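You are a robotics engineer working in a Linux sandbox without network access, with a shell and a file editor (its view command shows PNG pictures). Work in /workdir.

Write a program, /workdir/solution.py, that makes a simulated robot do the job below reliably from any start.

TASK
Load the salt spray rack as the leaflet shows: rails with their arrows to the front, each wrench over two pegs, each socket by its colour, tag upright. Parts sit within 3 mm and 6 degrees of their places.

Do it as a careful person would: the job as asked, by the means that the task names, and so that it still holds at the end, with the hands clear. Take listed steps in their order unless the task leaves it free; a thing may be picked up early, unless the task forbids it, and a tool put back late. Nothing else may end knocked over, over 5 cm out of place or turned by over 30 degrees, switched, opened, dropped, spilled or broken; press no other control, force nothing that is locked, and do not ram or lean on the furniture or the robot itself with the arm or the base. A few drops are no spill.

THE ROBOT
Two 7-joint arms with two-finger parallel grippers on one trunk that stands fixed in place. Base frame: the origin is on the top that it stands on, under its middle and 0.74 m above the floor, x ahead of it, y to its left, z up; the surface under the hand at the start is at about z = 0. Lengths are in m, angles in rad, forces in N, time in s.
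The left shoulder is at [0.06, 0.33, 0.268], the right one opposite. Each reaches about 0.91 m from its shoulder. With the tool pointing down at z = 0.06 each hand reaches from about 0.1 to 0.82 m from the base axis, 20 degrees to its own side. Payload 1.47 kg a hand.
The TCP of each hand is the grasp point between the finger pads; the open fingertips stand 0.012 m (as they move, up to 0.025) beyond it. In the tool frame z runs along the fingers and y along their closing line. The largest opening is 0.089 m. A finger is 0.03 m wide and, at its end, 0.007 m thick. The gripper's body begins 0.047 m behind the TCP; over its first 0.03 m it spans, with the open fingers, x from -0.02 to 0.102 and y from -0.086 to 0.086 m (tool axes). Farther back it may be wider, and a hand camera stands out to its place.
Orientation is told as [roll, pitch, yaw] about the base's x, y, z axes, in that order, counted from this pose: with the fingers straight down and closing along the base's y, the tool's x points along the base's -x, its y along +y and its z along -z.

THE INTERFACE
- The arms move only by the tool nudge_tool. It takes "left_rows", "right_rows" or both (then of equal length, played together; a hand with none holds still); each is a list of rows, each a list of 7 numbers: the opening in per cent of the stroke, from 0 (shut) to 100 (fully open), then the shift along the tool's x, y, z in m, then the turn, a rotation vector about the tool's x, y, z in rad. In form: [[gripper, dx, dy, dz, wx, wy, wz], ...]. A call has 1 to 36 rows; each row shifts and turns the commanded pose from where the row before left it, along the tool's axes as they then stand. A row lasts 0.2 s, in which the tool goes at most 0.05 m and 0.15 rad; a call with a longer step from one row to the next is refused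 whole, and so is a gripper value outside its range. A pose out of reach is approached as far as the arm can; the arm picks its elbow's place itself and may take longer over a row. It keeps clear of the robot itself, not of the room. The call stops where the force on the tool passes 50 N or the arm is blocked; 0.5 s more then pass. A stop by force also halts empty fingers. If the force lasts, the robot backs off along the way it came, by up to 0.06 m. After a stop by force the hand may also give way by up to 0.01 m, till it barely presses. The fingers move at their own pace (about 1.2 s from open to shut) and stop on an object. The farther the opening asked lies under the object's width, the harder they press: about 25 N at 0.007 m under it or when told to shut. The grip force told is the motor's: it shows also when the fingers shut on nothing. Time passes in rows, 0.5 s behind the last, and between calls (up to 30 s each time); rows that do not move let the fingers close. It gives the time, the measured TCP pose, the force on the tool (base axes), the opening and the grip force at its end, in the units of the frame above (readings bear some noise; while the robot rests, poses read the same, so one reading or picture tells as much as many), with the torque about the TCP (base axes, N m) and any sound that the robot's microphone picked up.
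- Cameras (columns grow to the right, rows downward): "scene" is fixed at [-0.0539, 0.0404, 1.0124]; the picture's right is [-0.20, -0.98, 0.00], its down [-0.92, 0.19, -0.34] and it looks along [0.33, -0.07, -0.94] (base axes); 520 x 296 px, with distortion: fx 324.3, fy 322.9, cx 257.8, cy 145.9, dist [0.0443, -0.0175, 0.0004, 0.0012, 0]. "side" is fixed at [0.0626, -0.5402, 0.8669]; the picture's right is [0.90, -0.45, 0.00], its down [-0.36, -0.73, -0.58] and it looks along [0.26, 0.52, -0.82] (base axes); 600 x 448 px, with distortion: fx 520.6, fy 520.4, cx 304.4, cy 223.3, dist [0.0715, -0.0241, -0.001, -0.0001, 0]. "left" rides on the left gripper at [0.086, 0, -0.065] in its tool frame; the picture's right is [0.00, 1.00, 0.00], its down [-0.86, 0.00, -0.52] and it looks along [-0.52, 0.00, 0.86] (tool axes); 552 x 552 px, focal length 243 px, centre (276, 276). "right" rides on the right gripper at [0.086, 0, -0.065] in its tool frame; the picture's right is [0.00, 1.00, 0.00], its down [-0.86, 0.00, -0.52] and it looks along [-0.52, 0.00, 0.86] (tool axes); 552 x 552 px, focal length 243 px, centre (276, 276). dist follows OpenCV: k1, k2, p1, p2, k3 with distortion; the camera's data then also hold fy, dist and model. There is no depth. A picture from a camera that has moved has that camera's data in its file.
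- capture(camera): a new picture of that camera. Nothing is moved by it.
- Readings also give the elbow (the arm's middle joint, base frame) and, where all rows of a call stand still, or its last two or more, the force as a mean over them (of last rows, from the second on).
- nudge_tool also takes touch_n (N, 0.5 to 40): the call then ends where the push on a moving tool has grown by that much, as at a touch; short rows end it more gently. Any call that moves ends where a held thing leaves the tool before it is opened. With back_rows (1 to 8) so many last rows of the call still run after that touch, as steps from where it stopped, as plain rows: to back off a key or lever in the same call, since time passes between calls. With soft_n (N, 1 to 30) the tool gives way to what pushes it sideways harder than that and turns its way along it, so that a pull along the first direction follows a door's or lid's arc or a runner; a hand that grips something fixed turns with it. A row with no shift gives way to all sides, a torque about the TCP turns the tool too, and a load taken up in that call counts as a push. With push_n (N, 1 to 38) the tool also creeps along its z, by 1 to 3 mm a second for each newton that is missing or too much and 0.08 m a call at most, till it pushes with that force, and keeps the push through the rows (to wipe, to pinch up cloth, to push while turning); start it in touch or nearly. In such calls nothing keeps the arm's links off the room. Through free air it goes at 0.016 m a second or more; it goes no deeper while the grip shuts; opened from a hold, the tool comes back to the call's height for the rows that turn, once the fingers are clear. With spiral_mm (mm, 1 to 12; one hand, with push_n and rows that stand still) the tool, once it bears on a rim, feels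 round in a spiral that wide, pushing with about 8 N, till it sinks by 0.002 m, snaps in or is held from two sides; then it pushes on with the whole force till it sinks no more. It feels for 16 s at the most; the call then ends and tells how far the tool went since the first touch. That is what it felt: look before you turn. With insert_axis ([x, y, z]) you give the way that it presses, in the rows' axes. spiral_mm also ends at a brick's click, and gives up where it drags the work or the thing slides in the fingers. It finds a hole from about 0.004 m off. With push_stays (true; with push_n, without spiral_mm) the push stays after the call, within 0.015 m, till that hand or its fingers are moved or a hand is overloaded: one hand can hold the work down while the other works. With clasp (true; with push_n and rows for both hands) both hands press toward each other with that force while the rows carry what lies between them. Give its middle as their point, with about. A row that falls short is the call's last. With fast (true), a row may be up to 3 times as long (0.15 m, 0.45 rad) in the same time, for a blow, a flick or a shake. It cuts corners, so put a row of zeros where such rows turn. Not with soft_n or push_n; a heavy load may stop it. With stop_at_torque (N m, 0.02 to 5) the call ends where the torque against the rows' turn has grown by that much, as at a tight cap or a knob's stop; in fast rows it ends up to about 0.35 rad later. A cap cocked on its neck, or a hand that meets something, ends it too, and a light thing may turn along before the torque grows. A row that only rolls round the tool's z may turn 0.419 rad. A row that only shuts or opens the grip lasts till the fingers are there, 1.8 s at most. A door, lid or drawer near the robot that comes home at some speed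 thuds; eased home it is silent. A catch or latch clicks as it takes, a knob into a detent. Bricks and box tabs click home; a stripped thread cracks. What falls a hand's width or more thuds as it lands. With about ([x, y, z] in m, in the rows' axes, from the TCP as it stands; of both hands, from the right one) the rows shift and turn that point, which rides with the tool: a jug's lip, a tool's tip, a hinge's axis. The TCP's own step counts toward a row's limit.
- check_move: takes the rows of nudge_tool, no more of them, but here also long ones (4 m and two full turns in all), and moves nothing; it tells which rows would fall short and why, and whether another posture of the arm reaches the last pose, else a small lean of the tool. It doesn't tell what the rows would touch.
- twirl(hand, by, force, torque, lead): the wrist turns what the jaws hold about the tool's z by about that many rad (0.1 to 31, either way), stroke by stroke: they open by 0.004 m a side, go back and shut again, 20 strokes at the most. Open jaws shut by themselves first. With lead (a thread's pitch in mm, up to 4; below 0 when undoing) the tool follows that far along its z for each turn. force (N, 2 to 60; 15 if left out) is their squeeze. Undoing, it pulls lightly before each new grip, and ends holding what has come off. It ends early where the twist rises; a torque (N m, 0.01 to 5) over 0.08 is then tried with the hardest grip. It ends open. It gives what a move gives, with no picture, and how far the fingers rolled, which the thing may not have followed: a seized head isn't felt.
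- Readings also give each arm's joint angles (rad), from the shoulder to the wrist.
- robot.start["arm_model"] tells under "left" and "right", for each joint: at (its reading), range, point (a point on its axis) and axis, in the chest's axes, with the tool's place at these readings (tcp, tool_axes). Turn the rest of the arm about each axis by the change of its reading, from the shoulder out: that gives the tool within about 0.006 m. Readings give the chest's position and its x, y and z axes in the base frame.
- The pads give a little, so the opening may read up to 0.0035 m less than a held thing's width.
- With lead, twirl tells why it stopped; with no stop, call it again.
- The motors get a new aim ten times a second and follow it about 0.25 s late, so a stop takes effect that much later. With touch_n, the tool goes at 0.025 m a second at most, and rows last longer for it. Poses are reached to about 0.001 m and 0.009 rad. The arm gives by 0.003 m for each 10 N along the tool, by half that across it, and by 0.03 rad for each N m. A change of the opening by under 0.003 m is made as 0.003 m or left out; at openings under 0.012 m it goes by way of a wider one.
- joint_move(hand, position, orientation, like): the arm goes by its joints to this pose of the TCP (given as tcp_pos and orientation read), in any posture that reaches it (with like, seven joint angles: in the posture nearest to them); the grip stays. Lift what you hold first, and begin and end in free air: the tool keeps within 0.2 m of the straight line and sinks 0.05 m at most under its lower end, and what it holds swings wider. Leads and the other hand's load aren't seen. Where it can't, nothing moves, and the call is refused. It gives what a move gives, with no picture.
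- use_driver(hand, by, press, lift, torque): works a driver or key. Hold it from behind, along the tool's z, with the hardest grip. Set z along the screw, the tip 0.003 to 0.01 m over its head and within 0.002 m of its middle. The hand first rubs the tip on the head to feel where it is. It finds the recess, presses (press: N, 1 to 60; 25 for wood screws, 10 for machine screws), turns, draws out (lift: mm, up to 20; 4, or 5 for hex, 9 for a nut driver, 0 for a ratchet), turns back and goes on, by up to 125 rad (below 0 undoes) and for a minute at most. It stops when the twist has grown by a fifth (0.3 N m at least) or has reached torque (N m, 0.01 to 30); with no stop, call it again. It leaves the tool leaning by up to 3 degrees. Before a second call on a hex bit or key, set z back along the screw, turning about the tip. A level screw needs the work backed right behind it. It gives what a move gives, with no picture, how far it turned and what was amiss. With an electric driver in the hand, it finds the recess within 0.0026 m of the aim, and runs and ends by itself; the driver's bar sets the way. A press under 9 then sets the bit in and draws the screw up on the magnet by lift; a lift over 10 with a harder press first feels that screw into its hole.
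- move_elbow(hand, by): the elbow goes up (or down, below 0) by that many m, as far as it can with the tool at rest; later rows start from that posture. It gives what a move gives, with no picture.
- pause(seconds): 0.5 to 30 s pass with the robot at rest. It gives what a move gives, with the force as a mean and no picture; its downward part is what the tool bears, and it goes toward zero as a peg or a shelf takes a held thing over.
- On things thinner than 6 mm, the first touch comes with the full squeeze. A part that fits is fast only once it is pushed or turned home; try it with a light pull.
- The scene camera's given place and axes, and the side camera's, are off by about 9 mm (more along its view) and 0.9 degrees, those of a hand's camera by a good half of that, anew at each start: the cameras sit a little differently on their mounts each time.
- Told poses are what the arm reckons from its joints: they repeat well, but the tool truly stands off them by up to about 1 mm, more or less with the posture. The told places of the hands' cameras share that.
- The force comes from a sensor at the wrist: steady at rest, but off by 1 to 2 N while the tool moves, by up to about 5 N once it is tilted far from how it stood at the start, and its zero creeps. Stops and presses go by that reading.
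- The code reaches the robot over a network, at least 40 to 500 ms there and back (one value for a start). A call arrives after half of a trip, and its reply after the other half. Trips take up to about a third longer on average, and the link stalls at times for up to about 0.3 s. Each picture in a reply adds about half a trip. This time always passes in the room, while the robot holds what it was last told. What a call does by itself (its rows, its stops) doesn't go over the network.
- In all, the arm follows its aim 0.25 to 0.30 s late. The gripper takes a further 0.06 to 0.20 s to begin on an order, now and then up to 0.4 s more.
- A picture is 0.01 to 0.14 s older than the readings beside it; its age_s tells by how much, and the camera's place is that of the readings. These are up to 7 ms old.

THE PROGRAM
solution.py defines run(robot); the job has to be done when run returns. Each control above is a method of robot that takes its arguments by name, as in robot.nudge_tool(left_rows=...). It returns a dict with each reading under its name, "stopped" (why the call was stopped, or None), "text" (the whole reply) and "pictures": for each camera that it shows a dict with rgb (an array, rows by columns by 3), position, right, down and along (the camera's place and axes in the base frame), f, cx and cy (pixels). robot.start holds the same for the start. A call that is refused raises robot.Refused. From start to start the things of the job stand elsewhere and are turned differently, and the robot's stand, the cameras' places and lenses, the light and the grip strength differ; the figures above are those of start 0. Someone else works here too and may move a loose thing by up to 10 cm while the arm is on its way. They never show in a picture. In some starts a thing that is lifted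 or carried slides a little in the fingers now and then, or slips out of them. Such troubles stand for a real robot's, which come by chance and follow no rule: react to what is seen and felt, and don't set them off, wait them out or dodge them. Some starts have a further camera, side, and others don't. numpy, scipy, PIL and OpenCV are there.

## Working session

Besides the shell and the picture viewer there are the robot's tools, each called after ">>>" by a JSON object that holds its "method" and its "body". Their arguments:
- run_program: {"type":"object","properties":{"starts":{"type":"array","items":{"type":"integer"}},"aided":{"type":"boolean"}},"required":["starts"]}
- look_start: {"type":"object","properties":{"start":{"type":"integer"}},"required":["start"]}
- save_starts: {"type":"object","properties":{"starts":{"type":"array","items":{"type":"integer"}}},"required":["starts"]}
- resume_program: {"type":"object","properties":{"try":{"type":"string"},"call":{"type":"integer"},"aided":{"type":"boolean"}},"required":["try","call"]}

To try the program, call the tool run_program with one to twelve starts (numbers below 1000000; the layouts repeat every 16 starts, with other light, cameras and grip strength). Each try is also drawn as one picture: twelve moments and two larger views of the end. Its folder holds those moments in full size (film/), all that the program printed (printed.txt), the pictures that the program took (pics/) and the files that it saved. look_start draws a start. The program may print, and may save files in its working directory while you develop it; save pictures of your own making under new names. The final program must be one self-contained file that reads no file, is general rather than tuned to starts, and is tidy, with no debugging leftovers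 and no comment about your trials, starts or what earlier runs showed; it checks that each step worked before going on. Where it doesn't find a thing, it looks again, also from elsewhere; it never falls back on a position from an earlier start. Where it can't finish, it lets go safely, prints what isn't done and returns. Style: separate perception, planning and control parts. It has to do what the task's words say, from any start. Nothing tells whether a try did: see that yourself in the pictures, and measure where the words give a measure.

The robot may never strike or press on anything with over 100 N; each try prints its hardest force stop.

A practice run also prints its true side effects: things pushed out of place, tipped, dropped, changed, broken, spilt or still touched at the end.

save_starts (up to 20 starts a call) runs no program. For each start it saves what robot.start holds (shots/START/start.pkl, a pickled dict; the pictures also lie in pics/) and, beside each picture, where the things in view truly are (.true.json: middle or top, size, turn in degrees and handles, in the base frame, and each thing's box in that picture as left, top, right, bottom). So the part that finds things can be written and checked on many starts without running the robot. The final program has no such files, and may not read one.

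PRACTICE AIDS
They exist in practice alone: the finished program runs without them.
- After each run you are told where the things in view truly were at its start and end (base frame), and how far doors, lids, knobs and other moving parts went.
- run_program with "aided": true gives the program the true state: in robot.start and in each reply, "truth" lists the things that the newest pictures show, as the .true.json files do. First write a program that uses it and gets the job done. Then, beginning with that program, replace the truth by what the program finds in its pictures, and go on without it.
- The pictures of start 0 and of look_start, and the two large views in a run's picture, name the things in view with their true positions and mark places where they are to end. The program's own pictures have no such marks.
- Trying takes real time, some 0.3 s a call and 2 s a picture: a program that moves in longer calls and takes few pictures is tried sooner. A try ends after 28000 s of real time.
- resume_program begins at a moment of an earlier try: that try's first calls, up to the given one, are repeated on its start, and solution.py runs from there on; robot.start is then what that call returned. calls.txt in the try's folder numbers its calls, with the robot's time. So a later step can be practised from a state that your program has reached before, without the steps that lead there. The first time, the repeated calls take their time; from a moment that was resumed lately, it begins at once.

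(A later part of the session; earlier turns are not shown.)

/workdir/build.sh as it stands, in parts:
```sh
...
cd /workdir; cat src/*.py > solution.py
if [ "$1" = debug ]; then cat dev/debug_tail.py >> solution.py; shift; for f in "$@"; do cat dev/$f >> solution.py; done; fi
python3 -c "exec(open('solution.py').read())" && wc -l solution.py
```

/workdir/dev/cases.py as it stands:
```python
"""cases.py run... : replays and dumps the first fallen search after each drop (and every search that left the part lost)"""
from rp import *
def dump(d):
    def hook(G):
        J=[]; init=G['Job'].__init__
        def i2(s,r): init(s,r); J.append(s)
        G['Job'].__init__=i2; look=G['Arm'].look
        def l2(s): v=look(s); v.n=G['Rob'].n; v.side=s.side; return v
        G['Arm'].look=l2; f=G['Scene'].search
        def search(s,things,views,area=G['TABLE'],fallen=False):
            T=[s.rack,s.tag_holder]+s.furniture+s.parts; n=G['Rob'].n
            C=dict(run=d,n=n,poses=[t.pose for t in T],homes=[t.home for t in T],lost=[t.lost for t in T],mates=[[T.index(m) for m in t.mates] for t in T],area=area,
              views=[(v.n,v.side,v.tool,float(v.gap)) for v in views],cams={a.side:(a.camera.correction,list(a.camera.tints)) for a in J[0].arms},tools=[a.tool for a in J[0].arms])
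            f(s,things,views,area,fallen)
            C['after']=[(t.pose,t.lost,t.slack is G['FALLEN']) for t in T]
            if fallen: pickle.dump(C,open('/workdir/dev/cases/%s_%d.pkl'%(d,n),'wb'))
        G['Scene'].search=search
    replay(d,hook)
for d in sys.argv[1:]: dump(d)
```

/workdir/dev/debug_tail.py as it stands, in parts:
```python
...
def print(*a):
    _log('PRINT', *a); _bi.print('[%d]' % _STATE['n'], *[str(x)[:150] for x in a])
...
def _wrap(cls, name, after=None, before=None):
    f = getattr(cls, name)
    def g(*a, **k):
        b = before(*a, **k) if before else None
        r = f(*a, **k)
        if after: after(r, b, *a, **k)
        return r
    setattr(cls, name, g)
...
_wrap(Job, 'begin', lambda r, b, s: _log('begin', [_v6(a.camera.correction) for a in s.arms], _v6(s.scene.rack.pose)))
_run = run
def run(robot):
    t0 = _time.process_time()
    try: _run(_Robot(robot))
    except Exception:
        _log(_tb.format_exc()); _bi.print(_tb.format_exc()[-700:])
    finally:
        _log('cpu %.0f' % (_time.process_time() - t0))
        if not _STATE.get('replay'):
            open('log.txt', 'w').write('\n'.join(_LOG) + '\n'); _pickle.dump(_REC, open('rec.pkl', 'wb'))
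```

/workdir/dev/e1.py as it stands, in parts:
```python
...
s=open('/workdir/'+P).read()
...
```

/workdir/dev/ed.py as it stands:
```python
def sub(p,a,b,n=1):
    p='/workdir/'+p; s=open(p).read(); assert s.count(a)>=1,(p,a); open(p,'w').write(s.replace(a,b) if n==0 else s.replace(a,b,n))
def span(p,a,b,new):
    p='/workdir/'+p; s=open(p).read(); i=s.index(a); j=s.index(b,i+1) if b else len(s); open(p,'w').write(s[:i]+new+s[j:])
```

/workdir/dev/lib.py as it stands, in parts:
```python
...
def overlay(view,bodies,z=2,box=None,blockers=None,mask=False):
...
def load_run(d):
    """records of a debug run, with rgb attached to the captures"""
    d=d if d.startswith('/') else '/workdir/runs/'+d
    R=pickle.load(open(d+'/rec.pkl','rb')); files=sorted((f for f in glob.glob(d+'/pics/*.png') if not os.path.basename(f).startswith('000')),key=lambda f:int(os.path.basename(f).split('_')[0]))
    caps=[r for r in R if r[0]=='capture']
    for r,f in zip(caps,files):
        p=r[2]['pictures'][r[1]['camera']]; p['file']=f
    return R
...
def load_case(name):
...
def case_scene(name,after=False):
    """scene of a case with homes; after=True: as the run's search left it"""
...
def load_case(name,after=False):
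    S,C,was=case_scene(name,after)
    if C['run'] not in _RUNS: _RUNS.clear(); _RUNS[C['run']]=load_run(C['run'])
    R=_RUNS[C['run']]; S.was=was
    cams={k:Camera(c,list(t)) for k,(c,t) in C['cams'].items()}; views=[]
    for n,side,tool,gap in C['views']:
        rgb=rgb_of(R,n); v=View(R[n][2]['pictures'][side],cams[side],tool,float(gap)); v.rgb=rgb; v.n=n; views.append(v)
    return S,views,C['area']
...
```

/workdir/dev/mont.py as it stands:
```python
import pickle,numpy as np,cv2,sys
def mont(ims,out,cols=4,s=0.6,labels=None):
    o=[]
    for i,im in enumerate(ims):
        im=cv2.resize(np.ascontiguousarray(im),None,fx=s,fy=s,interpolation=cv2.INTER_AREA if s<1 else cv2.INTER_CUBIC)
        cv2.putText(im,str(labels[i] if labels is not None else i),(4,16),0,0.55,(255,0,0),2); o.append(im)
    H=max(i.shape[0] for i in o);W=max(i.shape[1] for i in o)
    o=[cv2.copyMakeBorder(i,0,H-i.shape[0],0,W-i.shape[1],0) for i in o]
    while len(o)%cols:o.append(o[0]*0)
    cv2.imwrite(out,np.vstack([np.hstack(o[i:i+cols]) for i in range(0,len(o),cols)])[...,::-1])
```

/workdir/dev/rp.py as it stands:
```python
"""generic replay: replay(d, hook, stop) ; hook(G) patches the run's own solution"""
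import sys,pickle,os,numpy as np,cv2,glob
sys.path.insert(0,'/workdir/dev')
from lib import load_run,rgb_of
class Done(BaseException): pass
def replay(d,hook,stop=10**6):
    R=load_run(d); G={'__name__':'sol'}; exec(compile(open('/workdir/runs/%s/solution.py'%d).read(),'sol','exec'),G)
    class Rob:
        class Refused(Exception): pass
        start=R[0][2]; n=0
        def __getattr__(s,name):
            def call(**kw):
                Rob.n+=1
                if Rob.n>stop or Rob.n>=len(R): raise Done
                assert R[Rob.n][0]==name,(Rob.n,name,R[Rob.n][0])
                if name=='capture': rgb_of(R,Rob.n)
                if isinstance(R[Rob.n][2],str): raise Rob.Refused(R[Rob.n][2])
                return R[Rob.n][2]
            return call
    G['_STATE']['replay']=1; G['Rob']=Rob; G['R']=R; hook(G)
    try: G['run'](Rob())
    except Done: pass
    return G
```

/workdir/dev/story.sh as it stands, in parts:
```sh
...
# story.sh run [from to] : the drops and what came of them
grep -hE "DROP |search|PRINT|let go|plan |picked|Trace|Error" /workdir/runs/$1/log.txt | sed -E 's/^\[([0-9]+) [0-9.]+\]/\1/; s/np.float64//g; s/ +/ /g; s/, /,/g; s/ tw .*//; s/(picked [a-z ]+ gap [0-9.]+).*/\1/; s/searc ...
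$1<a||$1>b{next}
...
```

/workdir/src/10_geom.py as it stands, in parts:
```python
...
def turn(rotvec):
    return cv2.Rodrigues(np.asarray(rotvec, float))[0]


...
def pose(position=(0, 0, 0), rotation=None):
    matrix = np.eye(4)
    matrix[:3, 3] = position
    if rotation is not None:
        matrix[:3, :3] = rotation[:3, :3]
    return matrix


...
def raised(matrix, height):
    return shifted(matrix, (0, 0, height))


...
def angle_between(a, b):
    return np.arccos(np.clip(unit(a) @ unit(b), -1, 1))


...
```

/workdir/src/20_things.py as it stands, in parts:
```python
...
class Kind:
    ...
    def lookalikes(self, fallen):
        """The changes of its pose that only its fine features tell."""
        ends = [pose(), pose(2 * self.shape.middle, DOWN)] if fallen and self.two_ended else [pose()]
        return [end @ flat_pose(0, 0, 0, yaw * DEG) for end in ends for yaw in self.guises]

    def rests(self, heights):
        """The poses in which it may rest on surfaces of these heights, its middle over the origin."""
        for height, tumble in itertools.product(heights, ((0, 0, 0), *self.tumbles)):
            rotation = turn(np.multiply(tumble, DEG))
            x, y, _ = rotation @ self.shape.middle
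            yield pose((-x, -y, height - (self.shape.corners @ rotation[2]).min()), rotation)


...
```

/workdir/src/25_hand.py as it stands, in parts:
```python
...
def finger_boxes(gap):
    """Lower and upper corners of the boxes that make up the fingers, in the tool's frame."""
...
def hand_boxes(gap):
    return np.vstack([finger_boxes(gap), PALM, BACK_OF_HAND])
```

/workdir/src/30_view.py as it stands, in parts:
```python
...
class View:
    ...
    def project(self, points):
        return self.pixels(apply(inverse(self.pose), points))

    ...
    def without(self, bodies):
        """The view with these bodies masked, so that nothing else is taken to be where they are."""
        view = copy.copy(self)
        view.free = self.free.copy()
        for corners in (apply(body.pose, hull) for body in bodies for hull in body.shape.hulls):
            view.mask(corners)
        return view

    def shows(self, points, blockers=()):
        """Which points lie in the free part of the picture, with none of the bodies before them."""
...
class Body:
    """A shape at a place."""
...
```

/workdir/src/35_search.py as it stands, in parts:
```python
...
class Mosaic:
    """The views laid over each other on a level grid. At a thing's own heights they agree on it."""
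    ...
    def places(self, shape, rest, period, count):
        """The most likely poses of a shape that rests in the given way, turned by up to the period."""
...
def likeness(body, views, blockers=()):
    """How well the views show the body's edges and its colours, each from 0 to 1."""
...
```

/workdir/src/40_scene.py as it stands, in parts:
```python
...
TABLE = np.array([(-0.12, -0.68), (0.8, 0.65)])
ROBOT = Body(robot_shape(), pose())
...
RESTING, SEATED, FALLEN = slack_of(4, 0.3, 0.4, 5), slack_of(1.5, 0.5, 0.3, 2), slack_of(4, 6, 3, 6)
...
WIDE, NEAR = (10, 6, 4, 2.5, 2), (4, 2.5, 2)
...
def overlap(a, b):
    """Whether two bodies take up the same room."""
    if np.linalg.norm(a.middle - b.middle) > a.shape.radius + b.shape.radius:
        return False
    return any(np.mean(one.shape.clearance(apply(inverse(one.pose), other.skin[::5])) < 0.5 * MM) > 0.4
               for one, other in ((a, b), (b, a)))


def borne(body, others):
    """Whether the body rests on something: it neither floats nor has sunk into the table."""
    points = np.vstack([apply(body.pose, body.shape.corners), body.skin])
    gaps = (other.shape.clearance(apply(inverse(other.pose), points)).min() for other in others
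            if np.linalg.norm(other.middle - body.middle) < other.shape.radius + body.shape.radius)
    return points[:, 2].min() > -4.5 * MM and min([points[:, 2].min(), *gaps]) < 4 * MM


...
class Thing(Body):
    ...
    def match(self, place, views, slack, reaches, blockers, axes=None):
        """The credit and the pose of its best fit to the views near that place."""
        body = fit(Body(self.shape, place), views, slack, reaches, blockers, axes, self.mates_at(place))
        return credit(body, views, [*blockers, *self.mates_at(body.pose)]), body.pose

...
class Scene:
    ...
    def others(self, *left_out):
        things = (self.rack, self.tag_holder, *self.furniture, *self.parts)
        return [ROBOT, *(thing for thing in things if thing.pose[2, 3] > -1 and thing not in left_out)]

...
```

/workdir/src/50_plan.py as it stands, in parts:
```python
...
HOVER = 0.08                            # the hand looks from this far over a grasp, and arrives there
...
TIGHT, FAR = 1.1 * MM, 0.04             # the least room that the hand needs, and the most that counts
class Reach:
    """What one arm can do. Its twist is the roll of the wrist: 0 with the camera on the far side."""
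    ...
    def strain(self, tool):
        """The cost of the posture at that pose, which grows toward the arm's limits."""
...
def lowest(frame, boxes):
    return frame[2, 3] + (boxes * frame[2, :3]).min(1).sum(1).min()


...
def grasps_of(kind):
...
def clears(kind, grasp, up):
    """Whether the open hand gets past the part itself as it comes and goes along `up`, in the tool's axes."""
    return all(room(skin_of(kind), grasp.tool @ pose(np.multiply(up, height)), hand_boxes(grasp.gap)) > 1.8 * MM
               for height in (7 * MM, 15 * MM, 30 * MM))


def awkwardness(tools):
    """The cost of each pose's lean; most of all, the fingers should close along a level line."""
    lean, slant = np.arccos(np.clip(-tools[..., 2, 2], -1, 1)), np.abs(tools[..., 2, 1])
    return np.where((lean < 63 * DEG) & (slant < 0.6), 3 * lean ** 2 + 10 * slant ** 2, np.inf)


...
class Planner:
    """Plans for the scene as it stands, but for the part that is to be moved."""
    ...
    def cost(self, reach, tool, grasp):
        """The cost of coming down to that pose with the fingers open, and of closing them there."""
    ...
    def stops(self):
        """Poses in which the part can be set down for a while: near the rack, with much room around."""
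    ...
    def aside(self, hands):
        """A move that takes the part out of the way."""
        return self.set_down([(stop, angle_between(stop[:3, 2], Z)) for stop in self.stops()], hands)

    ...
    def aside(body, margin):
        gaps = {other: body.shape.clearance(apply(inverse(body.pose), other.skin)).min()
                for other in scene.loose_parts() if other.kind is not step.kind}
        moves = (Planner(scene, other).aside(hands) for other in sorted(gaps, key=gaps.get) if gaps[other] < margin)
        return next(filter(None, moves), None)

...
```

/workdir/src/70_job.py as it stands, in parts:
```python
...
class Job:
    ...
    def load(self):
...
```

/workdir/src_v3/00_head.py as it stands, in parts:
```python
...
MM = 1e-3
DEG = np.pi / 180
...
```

View /workdir/v/a.png

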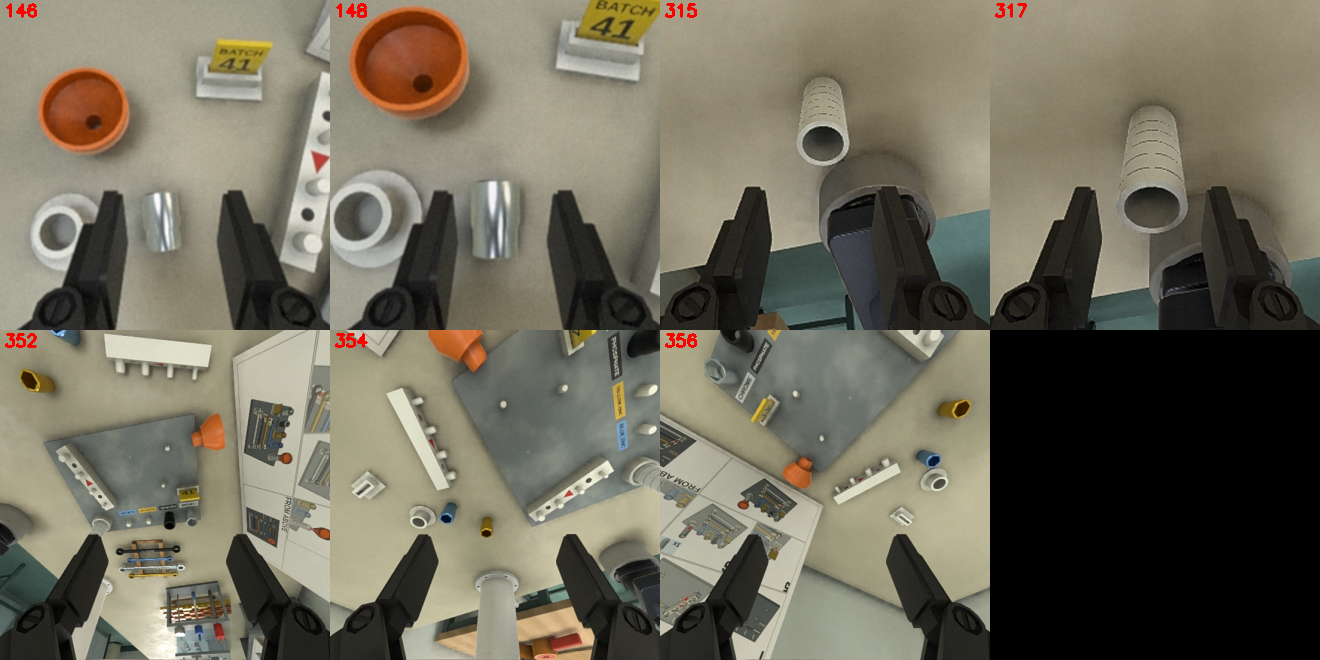

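```bash
cd /workdir && sed -n '/^\[161 /,/^\[235 /p' runs/018_start58/log.txt | grep -vE "straighten|search" | sed -E 's/left hand would fall short|right hand would fall short//; s/the arm would meet//' | cut -c1-135 | head -16; cd dev; python3 - <<'E'
from ed import *
sub('dev/debug_tail.py',"_run = run\n",'''_CASES = []; _J = []
_wrap(Job, '__init__', lambda r, b, s, robot: _J.append(s))
_wrap(Arm, 'look', lambda v, b, s: (setattr(v, 'n', _STATE['n']), setattr(v, 'side', s.side)))
def _case(s, things, views, area=TABLE, fallen=False):
    T = [s.rack, s.tag_holder] + s.furniture + s.parts
    return dict(n=_STATE['n'], poses=[t.pose for t in T], homes=[t.home for t in T], lost=[t.lost for t in T], mates=[[T.index(m) for m in t.mates] for t in T], area=area,
        views=[(v.n, v.side, v.tool, float(v.gap)) for v in views], cams={a.side: (a.camera.correction, list(a.camera.tints)) for a in _J[0].arms}, tools=[a.tool for a in _J[0].arms])
_wrap(Scene, 'search', lambda r, C, s, *a, **k: k.get('fallen') and _CASES.append(dict(C, after=[(t.pose, t.lost, t.slack is FALLEN) for t in [s.rack, s.tag_holder] + s.furniture + s.parts])), _case)
_run = run
''')
sub('dev/debug_tail.py',"_pickle.dump(_REC, open('rec.pkl', 'wb'))","_pickle.dump(_REC, open('rec.pkl', 'wb')); _pickle.dump(_CASES, open('cases.pkl', 'wb'))")
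sub('dev/cases.py',"def dump(d):\n","def dump(d):\n    if os.path.exists('/workdir/runs/%s/cases.pkl'%d):\n        for C in pickle.load(open('/workdir/runs/%s/cases.pkl'%d,'rb')): pickle.dump(dict(C,run=d),open('/workdir/dev/cases/%s_%d.pkl'%(d,C['n']),'wb'))\n        return\n    d,_,stop=d.partition(':')\n")
sub('dev/cases.py',"replay(d,hook)","replay(d,hook,int(stop or 10**6))")
E
export OMP_NUM_THREADS=1; python3 cases.py 018_start55:398 >/dev/null & python3 cases.py 018_start54:194 018_start58:325 > /dev/null; wait; ls cases | grep 018 | tr '\n' ' '
```

```text
[161 432.1] plan silver socket -1 final w25 cost 26.13 gap 32 lean 46/45 tw -0.9/2.4 [0.203, 0.285, 0.034]
[163 446.1] CHECK : row 12, 13 (row 12:  the robot's body; short by 0.062 m and 0.0 rad; another posture of the arm reaches the last po
[166 450.8] CHECK : row 15, 16, 17, 18, 19, 20 (row 15:  the other arm; short by 0.21 m and 0.0 rad; another posture of the arm reaches
[167 450.8] CHECK : row 15, 16 (row 15:  the other arm; short by 0.21 m and 0.0 rad; no clear posture reaches the last pose from here; 
[167 450.8] plan silver socket 1 final w25 cost 29.71 gap 32 lean 46/45 tw 1.9/1.3 [0.203, 0.285, 0.034]
[169 454.4] CHECK : row 18, 19, 20 (row 18:  the robot's body; short by 0.14 m and 0.052 rad; another posture of the arm reaches the la
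[172 460.1] CHECK : row 16, 17, 18, 19, 20 (row 16:  the robot's body; short by 0.035 m and 0.035 rad; another posture of the arm reach
[173 460.1] CHECK : row 24, 25 (row 24:  the robot's body; short by 0.191 m and 0.0 rad; no clear posture reaches the last pose from he
[173 460.1] plan silver socket 1 DRAG w0 cost -2.76 gap 3 lean 23/23 tw 0.2/0.0 [0.221, 0.298, 0.056]
[176 469.8]    match silver socket 0.57 3 [ 0.39  0.18  0.06 -0.02  0.02 -0.82]
[176 469.8]    match silver socket 0.57 3 [ 0.05 -0.    0.05 -0.01  0.01 -0.07]
[176 469.8]    match silver socket 0.57 3 [ 0.03 -0.    0.02 -0.    0.    0.  ]
[176 469.8]    match silver socket 0.58 3 [ 0.01 -0.01  0.03 -0.01  0.02 -0.03]
[176 469.8]    match silver socket 0.57 3 [ 0.   -0.01  0.02 -0.01  0.02 -0.05]
[176 469.8]    match silver socket 0.38 3 [-0.07 -0.99 -0.25 -0.18  0.19  3.74]
[176 469.8]    match silver socket 0.41 3 [-0.89 -0.49 -0.4  -0.08  0.05  6.52]
018_start54_103.pkl 018_start54_139.pkl 018_start54_170.pkl 018_start54_193.pkl 018_start54_60.pkl 018_start55_106.pkl 018_start55_153.pkl 018_start55_206.pkl 018_start55_232.pkl 018_start55_257.pkl 018_start55_310.pkl 018_start55_356.pkl 018_start55_373.pkl 018_start55_380.pkl 018_start55_397.pkl 018_start55_60.pkl 018_start58_125.pkl 018_start58_161.pkl 018_start58_209.pkl 018_start58_234.pkl 018_start58_254.pkl 018_start58_278.pkl 018_start58_324.pkl 018_start58_58.pkl 018_start58_79.pkl 
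```

```bash
cd /workdir && sed -n '/^\[176 /,/^\[235 /p' runs/018_start58/log.txt | grep -vE "straighten|search|match|hold|lower" | sed -E 's/left hand would fall short|right hand would fall short//; s/the arm would meet//' | cut -c1-110 | head -22; cd dev; cat > q.py <<'E'
from lib import *
S,views,area=load_case('018_start55_356'); p=S.parts[-1]; known=[b for b in S.others(p) if b is ROBOT or not b.lost]
R_=turn(Y*85*DEG); c,T=p.match(pose(np.array([.502,.077,.026])-R_@p.shape.middle,R_),views,FALLEN,WIDE,known); b=Body(p.shape,T); print(c,b.middle,T[:3,2],likeness(b,views,known),borne(b,known),[k.kind.name for k in known[1:] if overlap(b,k)])
mo=Mosaic([v.without([k for k in known if 'orange' in k.shape.paint]) for v in views],area,2.5*MM)
for rest in list(p.kind.rests([0])):
  for sc,T in mo.places(p.shape,rest,2*np.pi,2): b=Body(p.shape,T); print(round(sc,2),(b.middle/MM).round(),T[:3,2].round(1),np.round(likeness(b,views,known),2))
S,views,area=load_case('018_start54_139',True); p=S.was[-1]; bl=S.others(p)
for ch in p.kind.lookalikes(True)[::2]: print([round(p.match(p.pose@ch,vs,p.slack,NEAR,bl)[0],2) for vs in [views]+[[v] for v in views]])
ims=[cv2.resize(overlay(v,[p],5,'auto',bl),(200,200)) for v in views]
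S,views,area=load_case('018_start55_397',True); p=S.parts[-1]; bl=S.others(p)
ims+=[cv2.resize(overlay(v,[p],3,tuple(np.clip(np.r_[v.project(p.middle)-45,v.project(p.middle)+45],0,552).astype(int)),bl),(200,200)) for v in views if v.shows(p.skin,bl).mean()>0.3][:3]
mont(ims,'/workdir/v/a.png',6,1)
E
OMP_NUM_THREADS=1 python3 q.py | sed 's/np.float64//g'
```

```text
[176 469.8] plan black socket 1 RELAY w25 cost 0.55 gap 38 lean 15/15 tw -0.0/0.0 [0.288, 0.289, 0.043]
[179 474.8] plan black socket 1 RELAY w25 cost 0.48 gap 38 lean 15/15 tw -0.0/0.0 [0.288, 0.289, 0.042]
[183 484.9]    path left  err [-0.68  0.15  0.37 -0.1  -0.18 -0.15] gap 38.5
[185 486.6] picked black socket gap 24.9 [   7.09    0.4    42.29 -178.42   -0.3    23.14]
[192 501.7]    path left STOP err [0.01 0.07 3.81 0.17 0.04 0.14] gap 23.5
[196 507.3] let go black socket [-171.85   44.83  -13.47    0.01    0.28   84.48]
[196 507.3] plan silver socket 1 DRAG w0 cost -2.78 gap 3 lean 23/23 tw -0.1/-0.1 [0.222, 0.298, 0.056]
[199 514.6] plan silver socket 1 DRAG w0 cost -2.78 gap 3 lean 23/23 tw -0.1/-0.1 [0.222, 0.298, 0.056]
[201 525.5]    path left STOP err [ 0.57 -0.45  0.63  0.09  0.09 -0.1 ] gap 3.5
[209 542.9] plan silver socket -1 final w25 cost 22.99 gap 32 lean 45/45 tw 2.3/1.9 [0.203, 0.285, 0.034]
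[211 560.9] CHECK : row 12, 13 (row 12:  the other arm; short by 0.251 m and 0.07 rad; another posture of the 
[214 565.2] CHECK : row 10, 11, 12 (row 10:  the other arm; short by 0.106 m and 0.087 rad; another posture of
[215 565.2] CHECK : row 14, 15, 16 (row 14:  the other arm; short by 0.035 m and 0.07 rad; no clear posture re
[215 565.2] plan silver socket 1 final w25 cost 28.98 gap 32 lean 45/45 tw -1.2/1.5 [0.203, 0.285, 0.034]
[217 568.8] CHECK : row 7, 8, 20 (row 7:  the robot's body; short by 0.198 m and 0.0 rad; another posture of t
[220 573.1] CHECK : row 6, 7, 8, 9, 20 (row 6:  the robot's body; short by 0.073 m and 0.035 rad; another post
[221 573.1] CHECK : row 11, 12, 13, 14 (row 11:  the robot's body; short by 0.12 m and 0.0 rad; no clear postu
[221 573.1] plan silver socket 1 DRAG w0 cost -2.78 gap 3 lean 23/23 tw -0.1/-0.1 [0.221, 0.298, 0.056]
[224 582.2] plan silver socket 1 DRAG w0 cost -2.78 gap 3 lean 23/23 tw -0.1/-0.1 [0.221, 0.298, 0.056]
[226 592.8]    path left STOP err [ 0.74 -0.07  1.09  0.2  -0.12  0.23] gap 3.3
[234 610.3] plan black socket 1 final w25 cost 0.40 gap 38 lean 0/0 tw 0.7/0.8 [0.424, 0.325, 0.043]
[237 626.9] plan black socket 1 final w25 cost 0.39 gap 38 lean 0/0 tw 0.7/0.8 [0.425, 0.325, 0.042]
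0.6746604978217875 [0.502 0.077 0.027] [0.992 0.065 0.108] ((0.6746604978217875), (0.9740838801273934)) True []
0.74 [519.  80.  23.] [0. 0. 1.] [0.22 0.55]
0.65 [501.  82.  23.] [0. 0. 1.] [0.17 0.27]
0.71 [504.  75.  20.] [0.9 0.1 0.5] [0.24 0.93]
0.7 [516.  67.  20.] [-0.6  0.7  0.5] [0.19 0.65]
0.52 [511.  80.  23.] [ 0. -0. -1.] [0.09 0.74]
0.36 [396. -88.  23.] [-0.  0. -1.] [0.07 0.  ]
[(0.47), (0.46), (0.46), (0.39)]
[(0.46), (0.47), (0.46), (0.38)]
[(0.39), (0.39), (0.4), (0.37)]
[(0.38), (0.39), (0.39), (0.36)]
```

View /workdir/v/a.png

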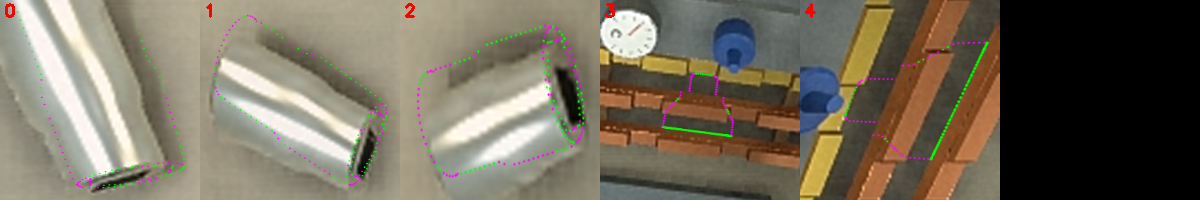

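```bash
cd /workdir/dev; cat > q.py <<'E'
from lib import *
S,C,was=case_scene('018_start58_234',True); p=was[-1]; hands=[(Reach(s),t,0) for s,t in zip(('left','right'),C['tools'])]
P=Planner(S,p); print(p.kind.name,len(P.stops())); m=P.aside(hands); print(m and m.cost)
for reach,_,_ in hands:
    c=dict(awk=0,floor=0,strain=0,room=0,clear=0,ok=0)
    for g in grasps_of(p.kind):
        T=p.pose@g.tool; B=np.vstack([hand_boxes(g.gap),finger_boxes(g.width)[:2]])
        k='awk' if not np.isfinite(awkwardness(T)) else 'floor' if lowest(T,B)-P.floor<=TIGHT else 'strain' if not np.isfinite(reach.strain(T)+reach.strain(raised(T,HOVER))) else 'clear' if not clears(p.kind,g,tuple(T[2,:3].round(2))) else 'room' if not np.isfinite(P.cost(reach,T,g)) else 'ok'
        c[k]+=1
        if k=='ok' and c[k]<4: print(reach.sign,round(angle_between(T[:3,2],-Z)/DEG),round(P.cost(reach,T,g),1),g.width)
    print(c)
R=load_run('018_start58')
for n in range(200,204): r=R[n]; print(n,r[0],len(r[1].get('left_rows',[])),r[2].get('left_tcp_pos'),r[2].get('left_wrist_force'),(r[2].get('stopped') or '')[:60])
E
OMP_NUM_THREADS=1 python3 q.py
```

```text
silver socket 40
21.93892938959246
1 18 14.6 0.0254
1 18 14.6 0.0254
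1 18 7.0 0.0254
{'awk': 6288, 'floor': 931, 'strain': 157, 'room': 15, 'clear': 1, 'ok': 96}
-1 23 3.0 0.0254
-1 23 2.7 0.0254
-1 15 3.7 0.0254
{'awk': 6288, 'floor': 931, 'strain': 204, 'room': 7, 'clear': 0, 'ok': 58}
200 nudge_tool 18 [0.2212, 0.2976, 0.0609] [0.3, -0.2, 0.2] 
201 nudge_tool 11 [0.2222, 0.2972, 0.0482] [0.3, -0.1, 0.3] stopped in row 11 (left hand): the force on the tool changed
202 nudge_tool 13 [0.2605, 0.2866, 0.0468] [0.2, -0.3, 0.3] 
203 nudge_tool 8 [0.2604, 0.2872, 0.1273] [0.4, -0.2, 0.1] 
```

```bash
cd /workdir; ls; wc -l src/*; cat build.sh; ls dev; ls -d runs/* 2>/dev/null | tail -5
```

```text
build.sh
dev
pics
runs
shots
solution.py
src
src_v2
src_v3
start0
tab.py
tab2.py
v
   21 src/00_head.py
  216 src/10_geom.py
  275 src/20_things.py
   34 src/25_hand.py
  277 src/30_view.py
  116 src/35_search.py
  262 src/40_scene.py
  289 src/50_plan.py
   96 src/60_arm.py
  329 src/70_job.py
 1915 total
#!/bin/bash
# build.sh [debug [extra tails]]
cd /workdir; cat src/*.py > solution.py
if [ "$1" = debug ]; then cat dev/debug_tail.py >> solution.py; shift; for f in "$@"; do cat dev/$f >> solution.py; done; fi
python3 -c "exec(open('solution.py').read())" && wc -l solution.py
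a.py
cal.pkl
cal.py
cases
cases.py
cmd.py
col.py
cv.py
debug_tail.py
det.py
e1.py
e2.py
e3.py
e4.py
e5.py
ed.py
inject.py
inject2.py
kin0.py
lf.py
lf2.py
lib.py
m_all.py
m_base.py
m_leaf.py
m_ring.py
m_wr.py
meas.py
mk.py
mont.py
mot.py
o1.txt
o2.txt
ortho.py
ov.py
p2.py
par_all.pkl
par_base.pkl
par_wr.pkl
pl.py
pr.py
pr2.py
pr3.py
probeD.pkl
probeF.pkl
probe_tail.py
q.py
replay.py
replay2.py
rk.py
rp.py
sc.py
scene0.pkl
scene1.pkl
scene10.pkl
scene11.pkl
scene12.pkl
scene13.pkl
scene14.pkl
scene2.pkl
scene3.pkl
scene4.pkl
scene5.pkl
scene6.pkl
scene7.pkl
scene8.pkl
scene9.pkl
snap.py
st.py
st2.py
story.sh
sv.py
sv2.py
t1.py
t2.py
t3.py
t4.py
t5.py
runs/018_start54
runs/018_start55
runs/018_start56
runs/018_start57
runs/018_start58
```

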